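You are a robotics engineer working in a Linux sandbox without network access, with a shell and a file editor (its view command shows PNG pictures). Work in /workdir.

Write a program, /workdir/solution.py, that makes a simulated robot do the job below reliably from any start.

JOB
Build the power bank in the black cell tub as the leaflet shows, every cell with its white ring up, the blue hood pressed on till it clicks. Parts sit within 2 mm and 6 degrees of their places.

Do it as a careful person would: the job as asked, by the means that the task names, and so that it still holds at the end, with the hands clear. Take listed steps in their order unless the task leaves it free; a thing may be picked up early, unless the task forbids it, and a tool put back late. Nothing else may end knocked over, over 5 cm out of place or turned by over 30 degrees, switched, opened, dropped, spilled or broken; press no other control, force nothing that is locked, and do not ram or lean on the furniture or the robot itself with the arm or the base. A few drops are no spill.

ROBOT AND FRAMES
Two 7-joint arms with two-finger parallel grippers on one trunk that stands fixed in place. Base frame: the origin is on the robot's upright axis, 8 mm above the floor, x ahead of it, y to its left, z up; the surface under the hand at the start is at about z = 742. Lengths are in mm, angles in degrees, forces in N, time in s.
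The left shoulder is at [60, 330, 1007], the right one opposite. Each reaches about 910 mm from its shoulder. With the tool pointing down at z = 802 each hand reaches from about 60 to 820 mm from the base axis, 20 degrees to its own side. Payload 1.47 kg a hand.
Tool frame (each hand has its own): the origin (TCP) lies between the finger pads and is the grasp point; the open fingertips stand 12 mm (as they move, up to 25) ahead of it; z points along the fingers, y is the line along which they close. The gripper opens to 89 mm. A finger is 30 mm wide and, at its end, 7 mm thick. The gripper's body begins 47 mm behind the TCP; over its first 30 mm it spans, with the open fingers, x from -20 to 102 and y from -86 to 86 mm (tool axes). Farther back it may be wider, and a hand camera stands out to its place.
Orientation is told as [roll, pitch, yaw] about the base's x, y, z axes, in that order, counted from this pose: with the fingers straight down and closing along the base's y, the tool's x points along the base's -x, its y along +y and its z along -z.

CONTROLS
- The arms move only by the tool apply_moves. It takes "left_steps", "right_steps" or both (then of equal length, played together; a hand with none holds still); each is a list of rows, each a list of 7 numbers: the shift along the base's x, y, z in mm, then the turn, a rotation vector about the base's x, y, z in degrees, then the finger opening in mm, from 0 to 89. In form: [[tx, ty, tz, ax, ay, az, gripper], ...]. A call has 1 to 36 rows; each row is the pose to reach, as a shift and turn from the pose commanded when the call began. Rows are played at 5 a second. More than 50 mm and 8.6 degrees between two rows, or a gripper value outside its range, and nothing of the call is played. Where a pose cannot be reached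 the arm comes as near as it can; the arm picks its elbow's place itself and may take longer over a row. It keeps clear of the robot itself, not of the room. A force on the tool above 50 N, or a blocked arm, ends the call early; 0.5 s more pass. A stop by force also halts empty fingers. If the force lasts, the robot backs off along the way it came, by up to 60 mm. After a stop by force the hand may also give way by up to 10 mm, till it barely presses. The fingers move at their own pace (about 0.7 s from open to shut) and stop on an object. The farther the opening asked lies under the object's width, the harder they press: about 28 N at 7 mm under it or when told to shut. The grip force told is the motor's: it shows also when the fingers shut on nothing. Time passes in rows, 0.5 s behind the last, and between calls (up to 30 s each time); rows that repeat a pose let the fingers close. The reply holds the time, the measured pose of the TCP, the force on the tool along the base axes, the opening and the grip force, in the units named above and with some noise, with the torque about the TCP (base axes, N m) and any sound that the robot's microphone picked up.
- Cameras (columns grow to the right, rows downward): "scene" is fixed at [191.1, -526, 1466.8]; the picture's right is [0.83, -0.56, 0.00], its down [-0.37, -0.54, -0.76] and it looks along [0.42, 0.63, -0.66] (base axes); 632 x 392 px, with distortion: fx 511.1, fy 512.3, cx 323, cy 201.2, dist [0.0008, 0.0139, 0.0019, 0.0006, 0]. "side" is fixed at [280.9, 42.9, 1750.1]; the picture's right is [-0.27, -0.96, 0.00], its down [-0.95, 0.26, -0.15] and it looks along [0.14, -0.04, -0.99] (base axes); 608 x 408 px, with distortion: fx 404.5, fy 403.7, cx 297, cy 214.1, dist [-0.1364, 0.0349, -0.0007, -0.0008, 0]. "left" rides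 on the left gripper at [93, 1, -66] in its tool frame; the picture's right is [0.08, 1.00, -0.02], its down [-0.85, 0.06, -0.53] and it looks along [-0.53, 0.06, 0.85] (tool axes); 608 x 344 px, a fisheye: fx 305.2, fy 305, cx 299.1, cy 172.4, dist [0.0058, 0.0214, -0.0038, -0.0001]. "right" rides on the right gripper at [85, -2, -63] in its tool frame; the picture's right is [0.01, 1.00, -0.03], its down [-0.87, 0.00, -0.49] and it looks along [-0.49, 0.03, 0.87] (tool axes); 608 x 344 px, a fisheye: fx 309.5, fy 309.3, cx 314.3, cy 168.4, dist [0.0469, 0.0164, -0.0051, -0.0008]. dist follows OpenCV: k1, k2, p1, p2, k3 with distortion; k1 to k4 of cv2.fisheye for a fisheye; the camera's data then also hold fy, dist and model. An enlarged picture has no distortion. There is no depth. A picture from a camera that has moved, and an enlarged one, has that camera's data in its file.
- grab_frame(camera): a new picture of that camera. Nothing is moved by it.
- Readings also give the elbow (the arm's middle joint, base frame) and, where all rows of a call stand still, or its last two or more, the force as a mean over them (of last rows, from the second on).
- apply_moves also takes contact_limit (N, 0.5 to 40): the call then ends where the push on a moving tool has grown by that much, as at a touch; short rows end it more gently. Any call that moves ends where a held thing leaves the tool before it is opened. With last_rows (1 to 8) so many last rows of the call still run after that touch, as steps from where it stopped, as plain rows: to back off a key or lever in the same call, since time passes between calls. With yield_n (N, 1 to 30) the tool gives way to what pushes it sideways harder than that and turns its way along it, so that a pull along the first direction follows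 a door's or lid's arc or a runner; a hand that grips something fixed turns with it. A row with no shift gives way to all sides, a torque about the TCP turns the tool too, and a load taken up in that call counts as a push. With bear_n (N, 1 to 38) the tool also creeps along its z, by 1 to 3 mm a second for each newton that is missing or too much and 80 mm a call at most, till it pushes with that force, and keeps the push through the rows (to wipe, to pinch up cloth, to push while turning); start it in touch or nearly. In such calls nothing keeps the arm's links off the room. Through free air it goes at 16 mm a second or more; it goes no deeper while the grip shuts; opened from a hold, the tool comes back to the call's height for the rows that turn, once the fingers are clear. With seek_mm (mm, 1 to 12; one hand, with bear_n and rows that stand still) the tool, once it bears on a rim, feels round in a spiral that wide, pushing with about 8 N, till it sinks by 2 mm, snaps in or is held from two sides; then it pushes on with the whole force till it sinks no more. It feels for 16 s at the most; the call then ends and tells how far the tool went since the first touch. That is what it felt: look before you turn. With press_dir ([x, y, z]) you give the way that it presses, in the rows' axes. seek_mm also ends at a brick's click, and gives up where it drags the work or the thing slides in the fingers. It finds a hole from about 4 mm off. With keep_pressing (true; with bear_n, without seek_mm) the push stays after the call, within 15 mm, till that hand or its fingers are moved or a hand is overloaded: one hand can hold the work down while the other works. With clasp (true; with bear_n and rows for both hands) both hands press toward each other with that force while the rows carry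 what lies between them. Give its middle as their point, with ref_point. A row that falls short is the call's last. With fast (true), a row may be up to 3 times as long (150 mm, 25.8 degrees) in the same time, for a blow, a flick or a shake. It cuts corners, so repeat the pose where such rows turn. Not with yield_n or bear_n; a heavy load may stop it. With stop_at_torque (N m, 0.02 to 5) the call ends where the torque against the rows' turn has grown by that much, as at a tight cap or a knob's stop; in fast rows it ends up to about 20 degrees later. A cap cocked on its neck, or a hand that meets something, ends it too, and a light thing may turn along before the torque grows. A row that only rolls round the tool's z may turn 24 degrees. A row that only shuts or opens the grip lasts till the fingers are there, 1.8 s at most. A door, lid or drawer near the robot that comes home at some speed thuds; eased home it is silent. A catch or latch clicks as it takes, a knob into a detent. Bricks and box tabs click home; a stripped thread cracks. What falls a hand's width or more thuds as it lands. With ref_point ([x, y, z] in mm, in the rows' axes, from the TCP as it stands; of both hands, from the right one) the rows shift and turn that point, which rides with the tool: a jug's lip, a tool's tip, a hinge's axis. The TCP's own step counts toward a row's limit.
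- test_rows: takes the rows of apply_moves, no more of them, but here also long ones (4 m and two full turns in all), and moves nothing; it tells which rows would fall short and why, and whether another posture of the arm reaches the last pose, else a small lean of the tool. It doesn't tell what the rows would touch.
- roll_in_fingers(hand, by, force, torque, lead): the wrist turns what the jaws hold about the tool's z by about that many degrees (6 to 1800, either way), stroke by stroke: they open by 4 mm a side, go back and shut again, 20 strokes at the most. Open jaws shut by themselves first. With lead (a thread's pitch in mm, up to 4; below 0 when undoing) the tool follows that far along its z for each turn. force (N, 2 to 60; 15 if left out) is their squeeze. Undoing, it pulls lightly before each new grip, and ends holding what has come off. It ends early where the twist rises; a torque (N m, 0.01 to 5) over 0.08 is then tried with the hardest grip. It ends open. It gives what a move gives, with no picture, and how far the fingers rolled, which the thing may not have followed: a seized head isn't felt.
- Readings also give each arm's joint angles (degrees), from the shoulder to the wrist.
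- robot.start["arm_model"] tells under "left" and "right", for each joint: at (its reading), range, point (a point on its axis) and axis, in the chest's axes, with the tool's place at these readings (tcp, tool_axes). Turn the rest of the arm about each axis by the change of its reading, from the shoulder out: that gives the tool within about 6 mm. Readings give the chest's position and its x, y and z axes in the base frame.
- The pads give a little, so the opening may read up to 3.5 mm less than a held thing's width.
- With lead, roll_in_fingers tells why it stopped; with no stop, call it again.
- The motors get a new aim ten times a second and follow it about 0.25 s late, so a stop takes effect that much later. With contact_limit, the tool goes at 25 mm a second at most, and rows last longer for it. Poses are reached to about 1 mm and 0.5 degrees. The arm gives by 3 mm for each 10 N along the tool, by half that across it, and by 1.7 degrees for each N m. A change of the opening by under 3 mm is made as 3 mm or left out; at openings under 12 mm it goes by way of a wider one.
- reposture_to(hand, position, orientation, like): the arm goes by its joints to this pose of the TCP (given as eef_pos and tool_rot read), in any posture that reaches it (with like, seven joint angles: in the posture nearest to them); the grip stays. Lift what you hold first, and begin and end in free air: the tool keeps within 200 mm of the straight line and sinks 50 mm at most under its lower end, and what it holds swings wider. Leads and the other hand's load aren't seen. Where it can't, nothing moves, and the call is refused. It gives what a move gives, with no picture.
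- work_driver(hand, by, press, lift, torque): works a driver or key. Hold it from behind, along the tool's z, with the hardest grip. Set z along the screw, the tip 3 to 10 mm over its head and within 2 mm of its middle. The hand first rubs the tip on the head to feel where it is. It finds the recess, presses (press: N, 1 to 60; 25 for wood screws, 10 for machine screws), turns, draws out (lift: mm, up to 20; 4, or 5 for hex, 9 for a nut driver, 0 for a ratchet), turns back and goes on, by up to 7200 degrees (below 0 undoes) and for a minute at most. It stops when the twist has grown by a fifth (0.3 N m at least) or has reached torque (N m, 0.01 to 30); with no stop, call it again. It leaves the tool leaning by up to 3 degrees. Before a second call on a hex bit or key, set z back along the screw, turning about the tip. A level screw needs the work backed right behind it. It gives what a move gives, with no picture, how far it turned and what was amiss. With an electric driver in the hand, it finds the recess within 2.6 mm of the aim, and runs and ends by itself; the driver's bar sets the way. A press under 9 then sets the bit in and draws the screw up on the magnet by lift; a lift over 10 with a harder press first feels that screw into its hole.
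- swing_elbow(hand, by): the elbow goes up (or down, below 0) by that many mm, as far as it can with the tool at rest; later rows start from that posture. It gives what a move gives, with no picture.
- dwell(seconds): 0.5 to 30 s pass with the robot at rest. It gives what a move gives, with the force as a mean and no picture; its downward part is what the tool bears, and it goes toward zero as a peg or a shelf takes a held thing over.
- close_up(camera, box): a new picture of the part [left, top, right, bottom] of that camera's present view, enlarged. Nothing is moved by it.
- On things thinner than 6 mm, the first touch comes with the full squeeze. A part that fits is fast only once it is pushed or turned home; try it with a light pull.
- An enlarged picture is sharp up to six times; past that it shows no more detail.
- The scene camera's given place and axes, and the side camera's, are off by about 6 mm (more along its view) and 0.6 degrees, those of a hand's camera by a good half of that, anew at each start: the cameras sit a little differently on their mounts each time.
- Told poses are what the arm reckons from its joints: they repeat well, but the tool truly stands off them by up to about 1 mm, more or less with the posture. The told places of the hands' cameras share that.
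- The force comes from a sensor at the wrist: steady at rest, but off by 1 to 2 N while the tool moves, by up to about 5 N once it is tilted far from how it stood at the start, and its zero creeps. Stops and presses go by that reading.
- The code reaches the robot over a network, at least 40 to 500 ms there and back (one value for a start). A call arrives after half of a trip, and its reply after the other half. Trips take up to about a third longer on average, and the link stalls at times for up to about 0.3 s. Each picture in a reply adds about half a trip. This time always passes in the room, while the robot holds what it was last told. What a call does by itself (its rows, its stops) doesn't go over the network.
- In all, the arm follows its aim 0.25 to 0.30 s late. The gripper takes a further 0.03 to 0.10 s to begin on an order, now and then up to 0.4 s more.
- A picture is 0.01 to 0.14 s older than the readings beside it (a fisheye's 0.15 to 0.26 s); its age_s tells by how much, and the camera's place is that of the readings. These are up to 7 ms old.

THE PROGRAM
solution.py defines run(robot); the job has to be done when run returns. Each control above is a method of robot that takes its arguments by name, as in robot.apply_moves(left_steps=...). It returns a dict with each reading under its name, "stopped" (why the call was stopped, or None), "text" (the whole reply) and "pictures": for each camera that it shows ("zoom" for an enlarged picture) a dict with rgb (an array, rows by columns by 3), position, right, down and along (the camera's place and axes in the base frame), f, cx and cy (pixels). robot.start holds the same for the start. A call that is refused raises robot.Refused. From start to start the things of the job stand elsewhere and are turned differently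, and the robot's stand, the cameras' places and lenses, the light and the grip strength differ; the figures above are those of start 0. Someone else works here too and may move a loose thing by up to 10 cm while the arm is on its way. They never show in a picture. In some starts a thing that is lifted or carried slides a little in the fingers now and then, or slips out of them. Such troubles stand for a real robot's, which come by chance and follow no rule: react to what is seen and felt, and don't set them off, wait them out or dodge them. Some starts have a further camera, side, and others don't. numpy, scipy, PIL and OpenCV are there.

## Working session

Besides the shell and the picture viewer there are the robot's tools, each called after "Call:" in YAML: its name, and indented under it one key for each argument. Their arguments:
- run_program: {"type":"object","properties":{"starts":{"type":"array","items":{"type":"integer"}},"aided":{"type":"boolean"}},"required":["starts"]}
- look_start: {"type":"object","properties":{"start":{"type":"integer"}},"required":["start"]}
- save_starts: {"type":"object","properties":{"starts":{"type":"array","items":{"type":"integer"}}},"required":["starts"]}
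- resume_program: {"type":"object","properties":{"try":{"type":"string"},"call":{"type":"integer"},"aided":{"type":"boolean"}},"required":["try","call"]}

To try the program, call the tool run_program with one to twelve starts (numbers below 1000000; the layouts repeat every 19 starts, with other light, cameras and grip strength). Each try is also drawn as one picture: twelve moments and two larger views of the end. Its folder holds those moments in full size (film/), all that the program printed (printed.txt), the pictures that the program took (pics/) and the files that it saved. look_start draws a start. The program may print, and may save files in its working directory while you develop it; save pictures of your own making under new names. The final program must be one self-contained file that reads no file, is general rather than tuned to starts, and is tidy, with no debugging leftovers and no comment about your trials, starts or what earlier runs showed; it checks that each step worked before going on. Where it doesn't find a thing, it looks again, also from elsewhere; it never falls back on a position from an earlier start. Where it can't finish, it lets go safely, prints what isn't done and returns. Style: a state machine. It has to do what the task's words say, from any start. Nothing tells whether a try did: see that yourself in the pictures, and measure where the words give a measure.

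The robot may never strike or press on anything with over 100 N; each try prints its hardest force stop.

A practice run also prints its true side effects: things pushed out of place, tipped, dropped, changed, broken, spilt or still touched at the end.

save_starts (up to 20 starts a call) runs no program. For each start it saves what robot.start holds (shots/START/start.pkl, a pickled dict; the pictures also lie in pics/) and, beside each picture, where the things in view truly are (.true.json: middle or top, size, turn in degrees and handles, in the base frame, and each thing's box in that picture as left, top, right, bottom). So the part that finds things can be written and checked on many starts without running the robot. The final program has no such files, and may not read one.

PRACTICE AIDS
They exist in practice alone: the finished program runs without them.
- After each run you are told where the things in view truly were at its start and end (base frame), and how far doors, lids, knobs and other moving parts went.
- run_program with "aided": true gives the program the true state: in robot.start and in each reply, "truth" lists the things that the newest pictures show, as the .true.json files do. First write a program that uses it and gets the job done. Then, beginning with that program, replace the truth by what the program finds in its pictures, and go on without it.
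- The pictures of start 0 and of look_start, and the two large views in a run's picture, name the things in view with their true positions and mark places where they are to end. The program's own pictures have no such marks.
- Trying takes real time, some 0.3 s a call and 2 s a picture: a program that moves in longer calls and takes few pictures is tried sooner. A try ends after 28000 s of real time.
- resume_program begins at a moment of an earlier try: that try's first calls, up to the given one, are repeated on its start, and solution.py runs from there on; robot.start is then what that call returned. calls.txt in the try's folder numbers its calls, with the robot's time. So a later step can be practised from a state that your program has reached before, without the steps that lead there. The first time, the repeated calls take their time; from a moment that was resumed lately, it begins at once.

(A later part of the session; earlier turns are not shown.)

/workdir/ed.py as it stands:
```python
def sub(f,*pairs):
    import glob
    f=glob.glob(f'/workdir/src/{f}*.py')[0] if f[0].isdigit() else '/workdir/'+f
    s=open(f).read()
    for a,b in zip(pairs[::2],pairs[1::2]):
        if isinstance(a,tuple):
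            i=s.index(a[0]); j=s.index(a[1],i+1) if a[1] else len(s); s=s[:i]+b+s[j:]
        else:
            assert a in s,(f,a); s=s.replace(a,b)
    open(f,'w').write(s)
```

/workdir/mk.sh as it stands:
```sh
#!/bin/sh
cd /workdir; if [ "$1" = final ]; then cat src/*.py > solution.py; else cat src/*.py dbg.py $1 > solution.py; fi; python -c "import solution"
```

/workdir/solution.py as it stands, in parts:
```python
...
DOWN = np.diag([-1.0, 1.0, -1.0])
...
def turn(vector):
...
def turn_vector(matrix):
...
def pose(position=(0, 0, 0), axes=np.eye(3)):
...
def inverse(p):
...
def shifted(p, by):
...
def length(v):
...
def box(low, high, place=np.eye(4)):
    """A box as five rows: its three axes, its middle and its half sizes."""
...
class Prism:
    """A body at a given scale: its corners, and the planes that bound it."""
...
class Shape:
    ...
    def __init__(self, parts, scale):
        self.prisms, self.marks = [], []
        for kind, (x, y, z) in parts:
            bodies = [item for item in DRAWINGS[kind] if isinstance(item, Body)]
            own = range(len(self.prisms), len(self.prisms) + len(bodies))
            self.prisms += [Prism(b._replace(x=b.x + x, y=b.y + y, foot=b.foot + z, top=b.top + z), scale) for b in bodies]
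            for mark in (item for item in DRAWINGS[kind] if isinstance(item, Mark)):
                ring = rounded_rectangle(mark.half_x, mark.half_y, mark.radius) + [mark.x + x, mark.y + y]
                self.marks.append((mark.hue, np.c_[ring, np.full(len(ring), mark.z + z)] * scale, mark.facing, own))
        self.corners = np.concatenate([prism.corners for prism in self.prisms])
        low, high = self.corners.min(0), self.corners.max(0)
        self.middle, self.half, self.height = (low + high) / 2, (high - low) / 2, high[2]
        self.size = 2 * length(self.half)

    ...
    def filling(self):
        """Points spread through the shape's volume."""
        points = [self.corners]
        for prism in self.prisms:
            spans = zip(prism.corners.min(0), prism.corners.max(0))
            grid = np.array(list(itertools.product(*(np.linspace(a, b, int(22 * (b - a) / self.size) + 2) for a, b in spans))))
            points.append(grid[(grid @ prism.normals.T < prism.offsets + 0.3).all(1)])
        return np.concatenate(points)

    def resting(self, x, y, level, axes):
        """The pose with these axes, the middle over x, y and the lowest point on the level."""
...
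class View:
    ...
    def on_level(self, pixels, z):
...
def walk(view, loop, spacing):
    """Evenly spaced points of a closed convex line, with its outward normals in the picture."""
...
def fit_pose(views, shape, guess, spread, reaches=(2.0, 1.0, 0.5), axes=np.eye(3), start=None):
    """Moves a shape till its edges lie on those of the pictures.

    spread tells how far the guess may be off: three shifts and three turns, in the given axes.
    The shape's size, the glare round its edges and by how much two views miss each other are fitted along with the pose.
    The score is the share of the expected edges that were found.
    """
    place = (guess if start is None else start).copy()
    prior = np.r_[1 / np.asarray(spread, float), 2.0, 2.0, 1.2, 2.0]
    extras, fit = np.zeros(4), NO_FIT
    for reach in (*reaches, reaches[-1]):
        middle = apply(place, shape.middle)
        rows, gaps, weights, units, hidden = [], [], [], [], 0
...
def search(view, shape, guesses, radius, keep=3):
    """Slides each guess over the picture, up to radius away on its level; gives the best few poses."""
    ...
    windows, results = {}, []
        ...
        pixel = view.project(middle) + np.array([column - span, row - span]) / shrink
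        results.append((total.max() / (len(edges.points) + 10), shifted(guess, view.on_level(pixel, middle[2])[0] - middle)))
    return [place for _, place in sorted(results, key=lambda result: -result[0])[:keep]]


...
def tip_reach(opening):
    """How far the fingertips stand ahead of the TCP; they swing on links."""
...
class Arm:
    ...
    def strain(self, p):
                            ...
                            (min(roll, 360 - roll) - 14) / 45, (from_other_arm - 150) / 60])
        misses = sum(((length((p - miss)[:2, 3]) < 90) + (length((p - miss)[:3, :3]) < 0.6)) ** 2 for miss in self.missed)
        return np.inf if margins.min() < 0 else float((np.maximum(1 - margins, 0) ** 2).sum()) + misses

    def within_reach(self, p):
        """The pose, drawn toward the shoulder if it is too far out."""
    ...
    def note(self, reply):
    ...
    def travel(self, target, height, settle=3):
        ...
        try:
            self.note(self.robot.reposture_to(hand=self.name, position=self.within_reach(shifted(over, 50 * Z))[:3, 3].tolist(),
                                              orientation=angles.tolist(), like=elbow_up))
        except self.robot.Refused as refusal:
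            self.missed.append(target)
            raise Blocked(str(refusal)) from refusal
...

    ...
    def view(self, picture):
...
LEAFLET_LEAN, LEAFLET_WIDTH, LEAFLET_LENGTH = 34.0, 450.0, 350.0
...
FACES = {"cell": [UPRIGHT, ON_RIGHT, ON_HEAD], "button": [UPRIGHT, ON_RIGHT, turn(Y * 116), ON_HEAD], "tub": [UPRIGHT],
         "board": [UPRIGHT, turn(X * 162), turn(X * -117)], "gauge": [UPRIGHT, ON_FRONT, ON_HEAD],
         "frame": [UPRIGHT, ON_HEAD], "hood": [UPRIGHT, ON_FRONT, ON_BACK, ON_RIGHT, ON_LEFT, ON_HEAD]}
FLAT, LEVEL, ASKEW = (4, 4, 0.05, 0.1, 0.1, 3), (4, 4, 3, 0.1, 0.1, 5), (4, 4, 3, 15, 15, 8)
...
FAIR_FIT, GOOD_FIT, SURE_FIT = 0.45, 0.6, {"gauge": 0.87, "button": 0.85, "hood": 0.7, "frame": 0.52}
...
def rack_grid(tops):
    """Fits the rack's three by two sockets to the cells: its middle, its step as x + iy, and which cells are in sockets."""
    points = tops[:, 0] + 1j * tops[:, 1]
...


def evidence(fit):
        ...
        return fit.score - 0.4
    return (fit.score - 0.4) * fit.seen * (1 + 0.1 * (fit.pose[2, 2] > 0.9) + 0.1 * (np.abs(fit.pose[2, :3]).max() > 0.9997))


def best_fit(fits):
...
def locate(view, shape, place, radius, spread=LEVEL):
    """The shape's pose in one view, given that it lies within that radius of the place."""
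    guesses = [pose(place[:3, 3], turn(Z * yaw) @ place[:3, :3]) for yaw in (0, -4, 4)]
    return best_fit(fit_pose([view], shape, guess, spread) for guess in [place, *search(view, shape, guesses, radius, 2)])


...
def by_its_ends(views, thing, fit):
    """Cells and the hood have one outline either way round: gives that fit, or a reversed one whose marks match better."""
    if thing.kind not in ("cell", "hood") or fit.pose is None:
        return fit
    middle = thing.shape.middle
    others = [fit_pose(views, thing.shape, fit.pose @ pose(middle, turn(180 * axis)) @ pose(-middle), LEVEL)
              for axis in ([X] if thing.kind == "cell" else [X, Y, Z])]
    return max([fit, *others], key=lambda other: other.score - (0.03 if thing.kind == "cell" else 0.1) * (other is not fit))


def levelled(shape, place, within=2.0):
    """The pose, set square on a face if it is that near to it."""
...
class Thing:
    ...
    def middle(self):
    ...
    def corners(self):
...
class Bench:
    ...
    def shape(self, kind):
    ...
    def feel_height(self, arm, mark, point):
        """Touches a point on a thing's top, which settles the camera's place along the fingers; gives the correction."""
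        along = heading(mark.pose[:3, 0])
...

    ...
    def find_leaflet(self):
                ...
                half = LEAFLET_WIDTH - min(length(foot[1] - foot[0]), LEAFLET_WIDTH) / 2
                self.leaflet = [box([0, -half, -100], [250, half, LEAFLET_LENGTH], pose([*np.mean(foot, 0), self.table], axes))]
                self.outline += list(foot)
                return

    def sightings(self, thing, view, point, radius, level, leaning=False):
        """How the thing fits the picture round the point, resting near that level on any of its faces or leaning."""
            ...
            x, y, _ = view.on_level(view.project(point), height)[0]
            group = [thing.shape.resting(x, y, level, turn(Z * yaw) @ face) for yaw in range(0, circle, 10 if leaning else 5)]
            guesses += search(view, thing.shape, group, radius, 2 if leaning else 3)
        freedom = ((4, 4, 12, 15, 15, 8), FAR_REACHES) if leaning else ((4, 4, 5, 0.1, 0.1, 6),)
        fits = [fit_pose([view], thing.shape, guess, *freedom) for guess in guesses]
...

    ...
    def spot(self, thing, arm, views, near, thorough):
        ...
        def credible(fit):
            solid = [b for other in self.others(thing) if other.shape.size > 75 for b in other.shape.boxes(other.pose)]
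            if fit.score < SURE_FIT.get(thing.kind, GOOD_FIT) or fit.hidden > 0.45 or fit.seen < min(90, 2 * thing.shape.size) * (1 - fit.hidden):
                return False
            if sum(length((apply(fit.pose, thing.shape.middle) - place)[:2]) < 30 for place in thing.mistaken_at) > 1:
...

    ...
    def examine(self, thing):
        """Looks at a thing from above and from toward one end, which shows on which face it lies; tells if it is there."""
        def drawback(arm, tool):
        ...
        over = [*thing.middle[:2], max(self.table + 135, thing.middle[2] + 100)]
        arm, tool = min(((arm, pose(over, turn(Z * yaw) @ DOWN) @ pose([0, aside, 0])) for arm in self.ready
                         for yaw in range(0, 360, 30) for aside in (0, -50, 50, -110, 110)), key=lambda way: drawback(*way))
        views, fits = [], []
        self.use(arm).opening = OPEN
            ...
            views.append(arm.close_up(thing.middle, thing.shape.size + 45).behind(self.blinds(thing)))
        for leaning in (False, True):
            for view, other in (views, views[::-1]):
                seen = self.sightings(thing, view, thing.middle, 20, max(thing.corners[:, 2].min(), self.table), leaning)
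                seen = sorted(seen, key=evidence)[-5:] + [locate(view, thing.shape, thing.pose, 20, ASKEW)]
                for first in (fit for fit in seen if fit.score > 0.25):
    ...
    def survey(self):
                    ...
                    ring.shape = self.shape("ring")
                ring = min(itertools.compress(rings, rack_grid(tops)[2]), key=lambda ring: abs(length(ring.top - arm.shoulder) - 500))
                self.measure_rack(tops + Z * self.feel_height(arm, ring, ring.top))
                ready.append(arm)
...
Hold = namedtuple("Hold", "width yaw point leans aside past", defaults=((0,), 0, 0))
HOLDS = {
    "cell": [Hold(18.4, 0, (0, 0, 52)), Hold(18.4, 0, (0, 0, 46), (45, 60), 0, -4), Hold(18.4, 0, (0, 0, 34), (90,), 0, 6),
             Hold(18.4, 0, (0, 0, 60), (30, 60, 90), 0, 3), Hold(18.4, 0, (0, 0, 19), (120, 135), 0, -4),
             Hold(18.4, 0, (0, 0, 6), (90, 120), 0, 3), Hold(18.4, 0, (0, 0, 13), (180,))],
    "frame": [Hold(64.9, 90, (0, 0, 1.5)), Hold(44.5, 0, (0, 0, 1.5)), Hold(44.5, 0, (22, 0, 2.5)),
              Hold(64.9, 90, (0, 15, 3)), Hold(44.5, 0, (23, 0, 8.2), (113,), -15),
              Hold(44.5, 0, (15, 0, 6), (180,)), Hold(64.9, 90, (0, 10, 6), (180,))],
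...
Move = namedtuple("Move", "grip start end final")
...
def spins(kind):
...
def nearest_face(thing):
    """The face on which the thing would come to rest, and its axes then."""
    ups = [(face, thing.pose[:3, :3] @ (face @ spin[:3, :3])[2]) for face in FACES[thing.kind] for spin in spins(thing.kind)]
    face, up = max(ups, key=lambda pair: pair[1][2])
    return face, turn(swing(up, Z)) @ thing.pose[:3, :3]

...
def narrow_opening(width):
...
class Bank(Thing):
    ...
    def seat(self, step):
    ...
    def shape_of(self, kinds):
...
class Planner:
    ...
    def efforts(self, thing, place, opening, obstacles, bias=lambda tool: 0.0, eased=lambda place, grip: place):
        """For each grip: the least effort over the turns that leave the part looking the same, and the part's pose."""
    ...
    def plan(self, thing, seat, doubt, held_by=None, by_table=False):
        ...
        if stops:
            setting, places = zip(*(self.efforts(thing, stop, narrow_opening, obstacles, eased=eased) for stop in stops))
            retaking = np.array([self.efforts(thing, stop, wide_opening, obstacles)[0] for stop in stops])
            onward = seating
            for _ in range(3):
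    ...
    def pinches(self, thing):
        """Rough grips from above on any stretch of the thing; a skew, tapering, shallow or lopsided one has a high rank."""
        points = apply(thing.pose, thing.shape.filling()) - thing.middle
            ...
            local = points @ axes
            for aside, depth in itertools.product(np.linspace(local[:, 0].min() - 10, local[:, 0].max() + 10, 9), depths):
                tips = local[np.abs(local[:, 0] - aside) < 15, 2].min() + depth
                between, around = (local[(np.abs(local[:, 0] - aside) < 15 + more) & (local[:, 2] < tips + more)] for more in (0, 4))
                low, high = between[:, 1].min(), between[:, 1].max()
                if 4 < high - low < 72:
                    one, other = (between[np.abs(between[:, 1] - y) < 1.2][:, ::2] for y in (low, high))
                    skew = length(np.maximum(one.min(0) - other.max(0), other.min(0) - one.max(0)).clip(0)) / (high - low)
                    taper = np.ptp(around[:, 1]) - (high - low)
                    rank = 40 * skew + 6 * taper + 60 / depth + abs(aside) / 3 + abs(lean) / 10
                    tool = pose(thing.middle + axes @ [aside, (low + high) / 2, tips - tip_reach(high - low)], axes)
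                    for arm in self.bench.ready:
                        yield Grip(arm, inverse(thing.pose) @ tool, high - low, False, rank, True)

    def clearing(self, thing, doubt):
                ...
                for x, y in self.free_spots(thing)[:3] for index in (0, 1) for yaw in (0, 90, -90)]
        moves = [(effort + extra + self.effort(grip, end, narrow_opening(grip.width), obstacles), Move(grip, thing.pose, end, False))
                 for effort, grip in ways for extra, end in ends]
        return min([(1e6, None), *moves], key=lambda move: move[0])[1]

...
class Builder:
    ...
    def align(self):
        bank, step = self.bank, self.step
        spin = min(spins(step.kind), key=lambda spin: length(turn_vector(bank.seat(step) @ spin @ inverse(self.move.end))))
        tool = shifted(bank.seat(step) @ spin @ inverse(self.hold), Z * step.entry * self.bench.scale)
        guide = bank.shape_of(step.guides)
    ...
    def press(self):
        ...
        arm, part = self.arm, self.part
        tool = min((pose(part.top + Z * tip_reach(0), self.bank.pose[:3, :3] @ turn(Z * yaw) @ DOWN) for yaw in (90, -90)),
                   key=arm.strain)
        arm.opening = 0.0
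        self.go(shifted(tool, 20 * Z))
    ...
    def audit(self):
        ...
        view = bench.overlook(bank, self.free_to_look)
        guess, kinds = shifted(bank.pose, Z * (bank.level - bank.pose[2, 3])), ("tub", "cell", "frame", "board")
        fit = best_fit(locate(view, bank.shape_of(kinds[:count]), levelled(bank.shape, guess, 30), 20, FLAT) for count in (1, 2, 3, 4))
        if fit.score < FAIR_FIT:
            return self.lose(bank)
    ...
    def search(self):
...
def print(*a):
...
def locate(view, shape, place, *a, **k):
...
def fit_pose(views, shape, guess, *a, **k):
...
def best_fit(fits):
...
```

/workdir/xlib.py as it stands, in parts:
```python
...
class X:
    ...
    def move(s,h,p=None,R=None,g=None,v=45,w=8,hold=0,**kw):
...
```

```bash
cd /workdir && python - <<'E'
from ed import sub
sub('20','''            self.prisms += [Prism(b._replace(x=b.x + x, y=b.y + y, foot=b.foot + z, top=b.top + z), scale) for b in bodies]
''','''            self.prisms += [Prism(b._replace(x=b.x + x, y=b.y + y, foot=b.foot + z, top=b.top + z), scale)
                            for b in bodies]
''','''            grid = np.array(list(itertools.product(*(np.linspace(a, b, int(22 * (b - a) / self.size) + 2) for a, b in spans))))
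''','''            ticks = [np.linspace(a, b, int(22 * (b - a) / self.size) + 2) for a, b in spans]
            grid = np.array(list(itertools.product(*ticks)))
''')
sub('30','''    The shape's size, the glare round its edges and by how much two views miss each other are fitted along with the pose.
''','''    The shape's size, the glare round its edges and by how much two views miss each other are fitted too.
''','''        results.append((total.max() / (len(edges.points) + 10), shifted(guess, view.on_level(pixel, middle[2])[0] - middle)))
''','''        place = shifted(guess, view.on_level(pixel, middle[2])[0] - middle)
        results.append((total.max() / (len(edges.points) + 10), place))
''')
sub('40','''        misses = sum(((length((p - miss)[:2, 3]) < 90) + (length((p - miss)[:3, :3]) < 0.6)) ** 2 for miss in self.missed)
''','''        misses = sum(((length((p - miss)[:2, 3]) < 90) + (length((p - miss)[:3, :3]) < 0.6)) ** 2
                     for miss in self.missed)
''','''        try:
            self.note(self.robot.reposture_to(hand=self.name, position=self.within_reach(shifted(over, 50 * Z))[:3, 3].tolist(),
                                              orientation=angles.tolist(), like=elbow_up))
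''','''        position = self.within_reach(shifted(over, 50 * Z))[:3, 3]
        try:
            self.note(self.robot.reposture_to(hand=self.name, position=position.tolist(), orientation=angles.tolist(),
                                              like=elbow_up))
''')
sub('50','''    """Fits the rack's three by two sockets to the cells: its middle, its step as x + iy, and which cells are in sockets."""''',
'''    """Fits the rack's three by two sockets to the cells: its middle and step as x + iy, and which cells are in it."""''',
'''    return (fit.score - 0.4) * fit.seen * (1 + 0.1 * (fit.pose[2, 2] > 0.9) + 0.1 * (np.abs(fit.pose[2, :3]).max() > 0.9997))
''','''    upright, square = fit.pose[2, 2] > 0.9, np.abs(fit.pose[2, :3]).max() > 0.9997
    return (fit.score - 0.4) * fit.seen * (1 + 0.1 * upright + 0.1 * square)
''','''    return best_fit(fit_pose([view], shape, guess, spread) for guess in [place, *search(view, shape, guesses, radius, 2)])
''','''    guesses = [place, *search(view, shape, guesses, radius, 2)]
    return best_fit(fit_pose([view], shape, guess, spread) for guess in guesses)
''','''    """Cells and the hood have one outline either way round: gives that fit, or a reversed one whose marks match better."""''',
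'''    """Cells and the hood have one outline either way round: that fit, or a reversed one whose marks match better."""''',
'''    middle = thing.shape.middle
    others = [fit_pose(views, thing.shape, fit.pose @ pose(middle, turn(180 * axis)) @ pose(-middle), LEVEL)
              for axis in ([X] if thing.kind == "cell" else [X, Y, Z])]
    return max([fit, *others], key=lambda other: other.score - (0.03 if thing.kind == "cell" else 0.1) * (other is not fit))
''','''    middle = thing.shape.middle
    axes, margin = ([X], 0.03) if thing.kind == "cell" else ([X, Y, Z], 0.1)
    others = [fit_pose(views, thing.shape, fit.pose @ pose(middle, turn(180 * axis)) @ pose(-middle), LEVEL)
              for axis in axes]
    return max([fit, *others], key=lambda other: other.score - margin * (other is not fit))
''','''        """Touches a point on a thing's top, which settles the camera's place along the fingers; gives the correction."""''',
'''        """Touches a point on a thing's top to settle the camera's place along the fingers; gives the correction."""''',
'''                self.leaflet = [box([0, -half, -100], [250, half, LEAFLET_LENGTH], pose([*np.mean(foot, 0), self.table], axes))]
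''','''                place = pose([*np.mean(foot, 0), self.table], axes)
                self.leaflet = [box([0, -half, -100], [250, half, LEAFLET_LENGTH], place)]
''','''            group = [thing.shape.resting(x, y, level, turn(Z * yaw) @ face) for yaw in range(0, circle, 10 if leaning else 5)]
''','''            group = [thing.shape.resting(x, y, level, turn(Z * yaw) @ face)
                     for yaw in range(0, circle, 10 if leaning else 5)]
''','''            if fit.score < SURE_FIT.get(thing.kind, GOOD_FIT) or fit.hidden > 0.45 or fit.seen < min(90, 2 * thing.shape.size) * (1 - fit.hidden):
''','''            enough = min(90, 2 * thing.shape.size) * (1 - fit.hidden)
            if fit.score < SURE_FIT.get(thing.kind, GOOD_FIT) or fit.hidden > 0.45 or fit.seen < enough:
''','''        """Looks at a thing from above and from toward one end, which shows on which face it lies; tells if it is there."""''',
'''        """Looks at a thing from above and from toward one end to see on which face it lies; tells if it is there."""''',
'''        arm, tool = min(((arm, pose(over, turn(Z * yaw) @ DOWN) @ pose([0, aside, 0])) for arm in self.ready
                         for yaw in range(0, 360, 30) for aside in (0, -50, 50, -110, 110)), key=lambda way: drawback(*way))
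''','''        ways = [(arm, pose(over, turn(Z * yaw) @ DOWN) @ pose([0, aside, 0]))
                for arm in self.ready for yaw in range(0, 360, 30) for aside in (0, -50, 50, -110, 110)]
        arm, tool = min(ways, key=lambda way: drawback(*way))
''','''                seen = self.sightings(thing, view, thing.middle, 20, max(thing.corners[:, 2].min(), self.table), leaning)
''','''                seen = self.sightings(thing, view, thing.middle, 20, level, leaning)
''','''        for leaning in (False, True):
            for view, other''','''        level = max(thing.corners[:, 2].min(), self.table)
        for leaning in (False, True):
            for view, other''',
'''                ring = min(itertools.compress(rings, rack_grid(tops)[2]), key=lambda ring: abs(length(ring.top - arm.shoulder) - 500))
''','''                racked = itertools.compress(rings, rack_grid(tops)[2])
                ring = min(racked, key=lambda ring: abs(length(ring.top - arm.shoulder) - 500))
''')
sub('60','''    "cell": [Hold(18.4, 0, (0, 0, 52)), Hold(18.4, 0, (0, 0, 46), (45, 60), 0, -4), Hold(18.4, 0, (0, 0, 34), (90,), 0, 6),
             Hold(18.4, 0, (0, 0, 60), (30, 60, 90), 0, 3), Hold(18.4, 0, (0, 0, 19), (120, 135), 0, -4),
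             Hold(18.4, 0, (0, 0, 6), (90, 120), 0, 3), Hold(18.4, 0, (0, 0, 13), (180,))],
''','''    "cell": [Hold(18.4, 0, (0, 0, 52)), Hold(18.4, 0, (0, 0, 46), (45, 60), 0, -4),
             Hold(18.4, 0, (0, 0, 34), (90,), 0, 6), Hold(18.4, 0, (0, 0, 60), (30, 60, 90), 0, 3),
             Hold(18.4, 0, (0, 0, 19), (120, 135), 0, -4), Hold(18.4, 0, (0, 0, 6), (90, 120), 0, 3),
             Hold(18.4, 0, (0, 0, 13), (180,))],
''','''    ups = [(face, thing.pose[:3, :3] @ (face @ spin[:3, :3])[2]) for face in FACES[thing.kind] for spin in spins(thing.kind)]
''','''    ups = [(face, thing.pose[:3, :3] @ (face @ spin[:3, :3])[2])
           for face in FACES[thing.kind] for spin in spins(thing.kind)]
''','''            setting, places = zip(*(self.efforts(thing, stop, narrow_opening, obstacles, eased=eased) for stop in stops))
''','''            setting, places = zip(*(self.efforts(thing, stop, narrow_opening, obstacles, eased=eased)
                                    for stop in stops))
''','''        """Rough grips from above on any stretch of the thing; a skew, tapering, shallow or lopsided one has a high rank."""''',
'''        """Rough grips from above on any stretch of the thing; skew, tapering, shallow or lopsided ones rank last."""''',
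'''            for aside, depth in itertools.product(np.linspace(local[:, 0].min() - 10, local[:, 0].max() + 10, 9), depths):
''','''            asides = np.linspace(local[:, 0].min() - 10, local[:, 0].max() + 10, 9)
            for aside, depth in itertools.product(asides, depths):
''','''                between, around = (local[(np.abs(local[:, 0] - aside) < 15 + more) & (local[:, 2] < tips + more)] for more in (0, 4))
''','''                between, around = (local[(np.abs(local[:, 0] - aside) < 15 + more) & (local[:, 2] < tips + more)]
                                   for more in (0, 4))
''','''                    tool = pose(thing.middle + axes @ [aside, (low + high) / 2, tips - tip_reach(high - low)], axes)
''','''                    tcp = thing.middle + axes @ [aside, (low + high) / 2, tips - tip_reach(high - low)]
''','inverse(thing.pose) @ tool, high - low','inverse(thing.pose) @ pose(tcp, axes), high - low',
'''                    skew = length(np.maximum(one.min(0) - other.max(0), other.min(0) - one.max(0)).clip(0)) / (high - low)
''','''                    offset = np.maximum(one.min(0) - other.max(0), other.min(0) - one.max(0)).clip(0)
                    skew = length(offset) / (high - low)
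''',
'''        moves = [(effort + extra + self.effort(grip, end, narrow_opening(grip.width), obstacles), Move(grip, thing.pose, end, False))
                 for effort, grip in ways for extra, end in ends]
''','''        moves = [(effort + extra + self.effort(grip, end, narrow_opening(grip.width), obstacles),
                  Move(grip, thing.pose, end, False)) for effort, grip in ways for extra, end in ends]
''')
sub('70','''        spin = min(spins(step.kind), key=lambda spin: length(turn_vector(bank.seat(step) @ spin @ inverse(self.move.end))))
''','''        planned = inverse(self.move.end) @ bank.seat(step)
        spin = min(spins(step.kind), key=lambda spin: length(turn_vector(planned @ spin)))
''','''        tool = min((pose(part.top + Z * tip_reach(0), self.bank.pose[:3, :3] @ turn(Z * yaw) @ DOWN) for yaw in (90, -90)),
                   key=arm.strain)
''','''        ways = [self.bank.pose[:3, :3] @ turn(Z * yaw) @ DOWN for yaw in (90, -90)]
        tool = min((pose(part.top + Z * tip_reach(0), axes) for axes in ways), key=arm.strain)
''','''        guess, kinds = shifted(bank.pose, Z * (bank.level - bank.pose[2, 3])), ("tub", "cell", "frame", "board")
        fit = best_fit(locate(view, bank.shape_of(kinds[:count]), levelled(bank.shape, guess, 30), 20, FLAT) for count in (1, 2, 3, 4))
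''','''        guess = levelled(bank.shape, shifted(bank.pose, Z * (bank.level - bank.pose[2, 3])), within=30)
        kinds = ("tub", "cell", "frame", "board")
        fit = best_fit(locate(view, bank.shape_of(kinds[:count]), guess, 20, FLAT) for count in (1, 2, 3, 4))
''')
E
awk 'length>120{print FILENAME":"FNR": "length}' src/*.py; ./mk.sh final; python - <<'E'
import ast,collections
src=open('/workdir/solution.py').read(); t=ast.parse(src)
use=collections.Counter()
for n in ast.walk(t):
    if isinstance(n,ast.Name) and isinstance(n.ctx,ast.Load): use[n.id]+=1
    if isinstance(n,ast.Attribute) and isinstance(n.ctx,ast.Load): use[n.attr]+=1
d=set()
for n in ast.walk(t):
    if isinstance(n,(ast.FunctionDef,ast.ClassDef)): d.add(n.name)
    if isinstance(n,ast.Name) and isinstance(n.ctx,ast.Store): d.add(n.id)
    if isinstance(n,ast.Attribute) and isinstance(n.ctx,ast.Store): d.add(n.attr)
print([x for x in d if not use[x]])
for f in ast.walk(t):
    if isinstance(f,ast.FunctionDef):
        st={n.id for n in ast.walk(f) if isinstance(n,ast.Name) and isinstance(n.ctx,ast.Store)}|{a.arg for a in f.args.args}
        ld={n.id for n in ast.walk(f) if isinstance(n,ast.Name) and isinstance(n.ctx,ast.Load)}
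        u=st-ld-{'_','self'}
        if u: print(f.name,u)
E
./mk.sh; python t_plan.py 0 3 7
```

```text
['give_up', '_', 'grasp', 'check', 'audit', 'recover', 'adjust', 'insert', 'align', 'finish', 'approach', 'press']
0 ce:0 ce:0 ce:0 ce:0 ce:0 ce:0 fr:0 bo:0,0,P310,20 ga:0,0,10,P210 bu:1,1,P21,P21,321 74s
3 ce:0 ce:0 ce:0 ce:0 ce:0 ce:0 fr:0 bo:0,0,P310,20 ga:0,0,110,210 bu:1,1,21,P21,P321 79s
7 ce:0 ce:0 ce:0 ce:0 ce:0 ce:0 fr:0 bo:0,0,P310,20 ga:0,P0,110,P210 bu:1,1,P21,P20,320 84s
```

Call:
run_program:
  starts: [66,76,77,79,83,88,89,94]
  aided: true

```text
start 66: the program ran to its end; ended at 1750 s after 987 calls; force stops 0; side effects: none; picture: runs/036_start66/film.png
truly, at the start (base frame, mm): black cell tub middle [333.0, -244.0, 768.0], turned -135.0 degrees; green round cell middle [522.0, 32.0, 791.0], turned 163.0 degrees; green round cell middle [535.0, -11.0, 791.0], turned 63.0 degrees; green round cell middle [565.0, 46.0, 791.0], turned 173.0 degrees; green round cell middle [579.0, 3.0, 791.0], turned -139.0 degrees; green round cell middle [608.0, 60.0, 791.0], turned 18.0 degrees; green round cell middle [622.0, 17.0, 791.0], turned 172.0 degrees; white contact frame middle [452.0, -236.0, 765.0], turned -90.0 degrees; power board middle [504.0, -261.0, 774.0], turned -100.0 degrees; charge gauge middle [556.0, -247.0, 772.0], turned -100.0 degrees; orange push button middle [548.0, -295.0, 774.0], turned 47.0 degrees; blue hood middle [514.0, -101.0, 777.0], turned -139.0 degrees; grey cell rack middle [572.0, 24.0, 764.0], turned -72.0 degrees; grey board rest middle [499.0, -260.0, 761.0], turned -100.0 degrees; leaflet middle [784.0, -122.0, 884.0], turned -94.0 degrees
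truly, at the end (base frame, mm): black cell tub middle [335.0, -243.0, 768.0], turned -135.0 degrees; green round cell middle [328.0, -236.0, 788.0], turned 124.0 degrees; green round cell middle [315.0, -250.0, 788.0], turned 57.0 degrees; green round cell middle [328.0, -264.0, 788.0], turned 122.0 degrees; green round cell middle [342.0, -223.0, 788.0], turned -148.0 degrees; green round cell middle [342.0, -250.0, 788.0], turned -31.0 degrees; green round cell middle [355.0, -236.0, 788.0], turned -32.0 degrees; white contact frame middle [335.0, -243.0, 818.0], turned -135.0 degrees; power board middle [335.0, -242.0, 826.0], turned 45.0 degrees; charge gauge middle [126.0, -111.0, 50.0], turned -72.0 degrees; orange push button middle [548.0, -295.0, 774.0], turned 47.0 degrees; blue hood middle [517.0, -97.0, 777.0], turned -138.0 degrees
Setback: the gauge isn't where it was
Setback: the fingers didn't get the gauge
Setback: the gauge isn't where it was
Setback: the gauge isn't where it was
Setback: no hand can get at the gauge
Setback: the fingers didn't get the gauge
Setback: the fingers met something on their way to the gauge
Setback: no hand can get at the gauge
Not done: gauge, button, hood - no hand can get at the gauge

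start 76: the program ran to its end; ended at 919 s after 526 calls; force stops 0; side effects: none; picture: runs/036_start76/film.png
truly, at the start (base frame, mm): black cell tub middle [608.0, 87.0, 757.0], turned 49.0 degrees; green round cell middle [342.0, 144.0, 781.0], turned -13.0 degrees; green round cell middle [341.0, 95.0, 781.0], turned -177.0 degrees; green round cell middle [391.0, 143.0, 781.0], turned 111.0 degrees; green round cell middle [390.0, 94.0, 781.0], turned 145.0 degrees; green round cell middle [439.0, 142.0, 781.0], turned -88.0 degrees; green round cell middle [439.0, 93.0, 781.0], turned 118.0 degrees; white contact frame middle [344.0, -8.0, 753.0], turned 93.0 degrees; power board middle [416.0, -35.0, 761.0], turned -97.0 degrees; charge gauge middle [471.0, -18.0, 759.0], turned -97.0 degrees; orange push button middle [465.0, -67.0, 762.0], turned 152.0 degrees; blue hood middle [572.0, -183.0, 767.0], turned 43.0 degrees; grey board rest middle [410.0, -34.0, 749.0], turned -97.0 degrees; grey cell rack middle [390.0, 119.0, 752.0], turned -91.0 degrees; leaflet middle [800.0, -49.0, 885.0], turned -97.0 degrees
truly, at the end (base frame, mm): black cell tub middle [607.0, 87.0, 757.0], turned 49.0 degrees; green round cell middle [629.0, 96.0, 778.0], turned -32.0 degrees; green round cell middle [615.0, 80.0, 778.0], turned -120.0 degrees; green round cell middle [601.0, 64.0, 778.0], turned 70.0 degrees; green round cell middle [613.0, 109.0, 778.0], turned 105.0 degrees; green round cell middle [599.0, 94.0, 778.0], turned -127.0 degrees; green round cell middle [586.0, 78.0, 778.0], turned 83.0 degrees; white contact frame middle [607.0, 87.0, 811.0], turned 49.0 degrees; power board middle [607.0, 87.0, 820.0],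 turned 49.0 degrees; charge gauge middle [606.0, 73.0, 819.0], turned -131.0 degrees; orange push button middle [622.0, 94.0, 822.0], turned 147.0 degrees; blue hood middle [607.0, 87.0, 788.0], turned 49.0 degrees
Setback: the hood isn't where it was
The power bank is built.

start 77: the program ran to its end; ended at 858 s after 477 calls; force stops 0; side effects: none; picture: runs/036_start77/film.png
truly, at the start (base frame, mm): black cell tub middle [416.0, -33.0, 758.0], turned 63.0 degrees; green round cell middle [380.0, 147.0, 781.0], turned 29.0 degrees; green round cell middle [383.0, 99.0, 781.0], turned 118.0 degrees; green round cell middle [427.0, 150.0, 781.0], turned -97.0 degrees; green round cell middle [430.0, 103.0, 781.0], turned 174.0 degrees; green round cell middle [474.0, 153.0, 781.0], turned 91.0 degrees; green round cell middle [477.0, 106.0, 781.0], turned -61.0 degrees; white contact frame middle [462.0, -110.0, 753.0], turned 70.0 degrees; power board middle [510.0, -149.0, 762.0], turned -115.0 degrees; charge gauge middle [565.0, -147.0, 760.0], turned -115.0 degrees; orange push button middle [542.0, -195.0, 762.0], turned -115.0 degrees; blue hood middle [662.0, 3.0, 767.0], turned -149.0 degrees; grey board rest middle [505.0, -147.0, 749.0], turned -115.0 degrees; grey cell rack middle [428.0, 126.0, 753.0], turned -86.0 degrees
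truly, at the end (base frame, mm): black cell tub middle [416.0, -31.0, 758.0], turned 66.0 degrees; green round cell middle [426.0, -35.0, 778.0], turned -57.0 degrees; green round cell middle [407.0, -26.0, 778.0], turned 11.0 degrees; green round cell middle [417.0, -53.0, 778.0], turned -127.0 degrees; green round cell middle [399.0, -45.0, 778.0], turned 54.0 degrees; green round cell middle [434.0, -16.0, 778.0], turned 10.0 degrees; green round cell middle [416.0, -8.0, 778.0], turned -170.0 degrees; white contact frame middle [416.0, -31.0, 810.0], turned 66.0 degrees; power board middle [416.0, -31.0, 818.0], turned 66.0 degrees; charge gauge middle [419.0, -44.0, 818.0], turned -114.0 degrees; orange push button middle [429.0, -20.0, 820.0], turned 13.0 degrees; blue hood middle [416.0, -31.0, 788.0], turned 66.0 degrees
The power bank is built.

start 79: the program ran to its end; ended at 741 s after 517 calls; force stops 0; side effects: none; picture: runs/036_start79/film.png
truly, at the start (base frame, mm): black cell tub middle [575.0, -55.0, 757.0], turned 81.0 degrees; green round cell middle [358.0, 124.0, 779.0], turned 77.0 degrees; green round cell middle [358.0, 78.0, 779.0], turned -110.0 degrees; green round cell middle [403.0, 124.0, 779.0], turned -80.0 degrees; green round cell middle [404.0, 78.0, 779.0], turned 122.0 degrees; green round cell middle [429.0, 139.0, 779.0], turned 102.0 degrees; green round cell middle [449.0, 79.0, 779.0], turned 176.0 degrees; white contact frame middle [368.0, -152.0, 753.0], turned 60.0 degrees; power board middle [413.0, -194.0, 761.0], turned 151.0 degrees; charge gauge middle [469.0, -213.0, 759.0], turned -133.0 degrees; orange push button middle [434.0, -251.0, 761.0], turned -46.0 degrees;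 blue hood middle [625.0, 87.0, 766.0], turned 10.0 degrees; grey cell rack middle [403.0, 101.0, 752.0], turned -90.0 degrees; grey board rest middle [409.0, -190.0, 749.0], turned -133.0 degrees
truly, at the end (base frame, mm): black cell tub middle [574.0, -55.0, 757.0], turned 82.0 degrees; green round cell middle [586.0, -38.0, 777.0], turned 88.0 degrees; green round cell middle [583.0, -56.0, 777.0], turned -25.0 degrees; green round cell middle [581.0, -76.0, 777.0], turned -86.0 degrees; green round cell middle [564.0, -54.0, 777.0], turned 116.0 degrees; green round cell middle [567.0, -35.0, 777.0], turned 72.0 degrees; green round cell middle [561.0, -73.0, 777.0], turned 160.0 degrees; white contact frame middle [574.0, -55.0, 807.0], turned 82.0 degrees; power board middle [574.0, -56.0, 815.0], turned 82.0 degrees; charge gauge middle [581.0, -66.0, 815.0], turned -98.0 degrees; orange push button middle [583.0, -42.0, 817.0], turned -85.0 degrees; blue hood middle [574.0, -55.0, 786.0], turned 82.0 degrees; grey parts rest middle [523.0, -704.0, 749.0], turned -65.0 degrees
Setback: the hood lies another way round
The power bank is built.

start 83: the program ran to its end; ended at 766 s after 475 calls; force stops 0; side effects: none; picture: runs/036_start83/film.png
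truly, at the start (base frame, mm): black cell tub middle [369.0, 118.0, 769.0], turned 128.0 degrees; green round cell middle [495.0, 140.0, 791.0], turned 87.0 degrees; green round cell middle [472.0, 101.0, 791.0], turned -77.0 degrees; green round cell middle [534.0, 117.0, 791.0], turned 45.0 degrees; green round cell middle [511.0, 78.0, 791.0], turned -150.0 degrees; green round cell middle [572.0, 94.0, 791.0], turned 173.0 degrees; green round cell middle [549.0, 55.0, 791.0], turned 168.0 degrees; white contact frame middle [407.0, -93.0, 764.0], turned -76.0 degrees; power board middle [471.0, -101.0, 772.0], turned -97.0 degrees; charge gauge middle [528.0, -84.0, 770.0], turned -97.0 degrees; orange push button middle [523.0, -132.0, 773.0], turned -130.0 degrees; blue hood middle [485.0, -226.0, 777.0], turned -64.0 degrees; grey board rest middle [464.0, -100.0, 761.0], turned -97.0 degrees; grey cell rack middle [522.0, 98.0, 764.0], turned -121.0 degrees
truly, at the end (base frame, mm): black cell tub middle [370.0, 118.0, 769.0], turned 128.0 degrees; green round cell middle [362.0, 112.0, 788.0], turned 161.0 degrees; green round cell middle [374.0, 97.0, 788.0], turned -109.0 degrees; green round cell middle [389.0, 108.0, 788.0], turned 117.0 degrees; green round cell middle [351.0, 127.0, 788.0], turned -152.0 degrees; green round cell middle [366.0, 139.0, 788.0], turned -175.0 degrees; green round cell middle [377.0, 124.0, 788.0], turned 131.0 degrees; white contact frame middle [370.0, 118.0, 818.0], turned -53.0 degrees; power board middle [370.0, 118.0, 826.0], turned 127.0 degrees; charge gauge middle [382.0, 115.0, 826.0], turned -53.0 degrees; orange push button middle [366.0, 134.0, 828.0], turned -124.0 degrees; blue hood middle [370.0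, 118.0, 797.0], turned 128.0 degrees
The power bank is built.

start 88: the program ran to its end; ended at 741 s after 512 calls; force stops 0; side effects: none; picture: runs/036_start88/film.png
truly, at the start (base frame, mm): black cell tub middle [533.0, 137.0, 757.0], turned -150.0 degrees; green round cell middle [359.0, 46.0, 779.0], turned 25.0 degrees; green round cell middle [380.0, 8.0, 779.0], turned -9.0 degrees; green round cell middle [398.0, 68.0, 779.0], turned 168.0 degrees; green round cell middle [419.0, 29.0, 779.0], turned 108.0 degrees; green round cell middle [437.0, 90.0, 779.0], turned 32.0 degrees; green round cell middle [458.0, 51.0, 779.0], turned -44.0 degrees; white contact frame middle [357.0, -101.0, 754.0], turned 74.0 degrees; power board middle [415.0, -127.0, 763.0], turned -113.0 degrees; charge gauge middle [469.0, -124.0, 761.0], turned -113.0 degrees; orange push button middle [450.0, -170.0, 763.0], turned -102.0 degrees; blue hood middle [663.0, 176.0, 766.0], turned 41.0 degrees; grey cell rack middle [408.0, 49.0, 753.0], turned -61.0 degrees; grey board rest middle [409.0, -125.0, 750.0], turned -113.0 degrees
truly, at the end (base frame, mm): black cell tub middle [535.0, 136.0, 757.0], turned -150.0 degrees; green round cell middle [539.0, 128.0, 776.0], turned 13.0 degrees; green round cell middle [556.0, 137.0, 776.0], turned 3.0 degrees; green round cell middle [546.0, 154.0, 776.0], turned 129.0 degrees; green round cell middle [523.0, 118.0, 776.0], turned 19.0 degrees; green round cell middle [513.0, 135.0, 776.0], turned -5.0 degrees; green round cell middle [530.0, 145.0, 776.0], turned -140.0 degrees; white contact frame middle [535.0, 136.0, 806.0], turned 30.0 degrees; power board middle [535.0, 136.0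, 814.0], turned 29.0 degrees; charge gauge middle [530.0, 124.0, 814.0], turned -151.0 degrees; orange push button middle [551.0, 137.0, 816.0], turned -100.0 degrees; blue hood middle [535.0, 136.0, 785.0], turned 30.0 degrees
The power bank is built.

start 89: the program ran to its end; ended at 953 s after 530 calls; force stops 0; side effects: none; picture: runs/036_start89/film.png
truly, at the start (base frame, mm): black cell tub middle [375.0, 46.0, 774.0], turned 134.0 degrees; green round cell middle [458.0, 243.0, 796.0], turned -86.0 degrees; green round cell middle [455.0, 198.0, 796.0], turned 27.0 degrees; green round cell middle [503.0, 240.0, 796.0], turned 13.0 degrees; green round cell middle [500.0, 195.0, 796.0], turned 128.0 degrees; green round cell middle [548.0, 237.0, 796.0], turned 178.0 degrees; green round cell middle [544.0, 192.0, 796.0], turned 167.0 degrees; white contact frame middle [323.0, -160.0, 770.0], turned 122.0 degrees; power board middle [374.0, -111.0, 779.0], turned 73.0 degrees; charge gauge middle [398.0, -64.0, 777.0], turned -56.0 degrees; orange push button middle [426.0, -105.0, 779.0], turned -8.0 degrees; blue hood middle [287.0, 155.0, 782.0], turned 71.0 degrees; grey cell rack middle [501.0, 217.0, 769.0], turned -94.0 degrees; grey board rest middle [361.0, -117.0, 767.0], turned -56.0 degrees; leaflet middle [747.0, 73.0, 900.0], turned -97.0 degrees
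truly, at the end (base frame, mm): black cell tub middle [379.0, 51.0, 774.0], turned 131.0 degrees; green round cell middle [359.0, 59.0, 793.0], turned -39.0 degrees; green round cell middle [384.0, 30.0, 793.0], turned -15.0 degrees; green round cell middle [386.0, 58.0, 793.0], turned 53.0 degrees; green round cell middle [372.0, 45.0, 793.0], turned 163.0 degrees; green round cell middle [399.0, 43.0, 793.0], turned -59.0 degrees; white contact frame middle [379.0, 51.0, 823.0], turned -49.0 degrees; power board middle [379.0, 51.0, 831.0], turned 131.0 degrees; charge gauge middle [392.0, 49.0, 831.0], turned -49.0 degrees; orange push button middle [375.0, 67.0, 833.0], turned -82.0 degrees; blue hood middle [379.0, 51.0, 802.0], turned 131.0 degrees
Setback: the hood slipped out of the fingers
Setback: the hood isn't where it was
The power bank is built.

start 94: the program ran to its end; ended at 1398 s after 878 calls; force stops 0; side effects: none; picture: runs/036_start94/film.png
truly, at the start (base frame, mm): black cell tub middle [651.0, 132.0, 756.0], turned -61.0 degrees; green round cell middle [375.0, 93.0, 778.0], turned -105.0 degrees; green round cell middle [406.0, 60.0, 778.0], turned -55.0 degrees; green round cell middle [408.0, 123.0, 778.0], turned -106.0 degrees; green round cell middle [438.0, 91.0, 778.0], turned -62.0 degrees; green round cell middle [436.0, 130.0, 778.0], turned -134.0 degrees; green round cell middle [470.0, 121.0, 778.0], turned 179.0 degrees; white contact frame middle [401.0, -197.0, 753.0], turned -99.0 degrees; power board middle [455.0, -183.0, 761.0], turned 80.0 degrees; charge gauge middle [511.0, -140.0, 759.0], turned -81.0 degrees; orange push button middle [518.0, -187.0, 762.0], turned -105.0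 degrees; blue hood middle [666.0, 13.0, 765.0], turned -115.0 degrees; grey board rest middle [455.0, -172.0, 749.0], turned -81.0 degrees; grey cell rack middle [423.0, 107.0, 751.0], turned -47.0 degrees
truly, at the end (base frame, mm): black cell tub middle [655.0, 131.0, 756.0], turned -61.0 degrees; green round cell middle [654.0, 151.0, 775.0], turned -25.0 degrees; green round cell middle [663.0, 135.0, 775.0], turned 45.0 degrees; green round cell middle [672.0, 119.0, 775.0], turned -107.0 degrees; green round cell middle [637.0, 143.0, 775.0], turned -26.0 degrees; green round cell middle [647.0, 126.0, 775.0], turned -101.0 degrees; green round cell middle [656.0, 109.0, 775.0], turned -156.0 degrees; white contact frame middle [655.0, 130.0, 805.0], turned -61.0 degrees; power board middle [655.0, 130.0, 813.0], turned 119.0 degrees; charge gauge middle [666.0, 126.0, 812.0], turned -61.0 degrees; orange push button middle [653.0, 146.0, 814.0], turned 164.0 degrees; blue hood middle [655.0, 131.0, 784.0], turned 119.0 degrees
truly, parts that move: light switch rocker turns from -7 (shut) to 7 (open) degrees: 7 at the start, 7 to 7 on the way, 7 at the end
Setback: the cell slipped out of the fingers
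Setback: the frame slipped out of the fingers
Setback: the frame slipped out of the fingers
Setback: the frame slipped out of the fingers
Setback: the hood isn't where it was
The power bank is built.
```

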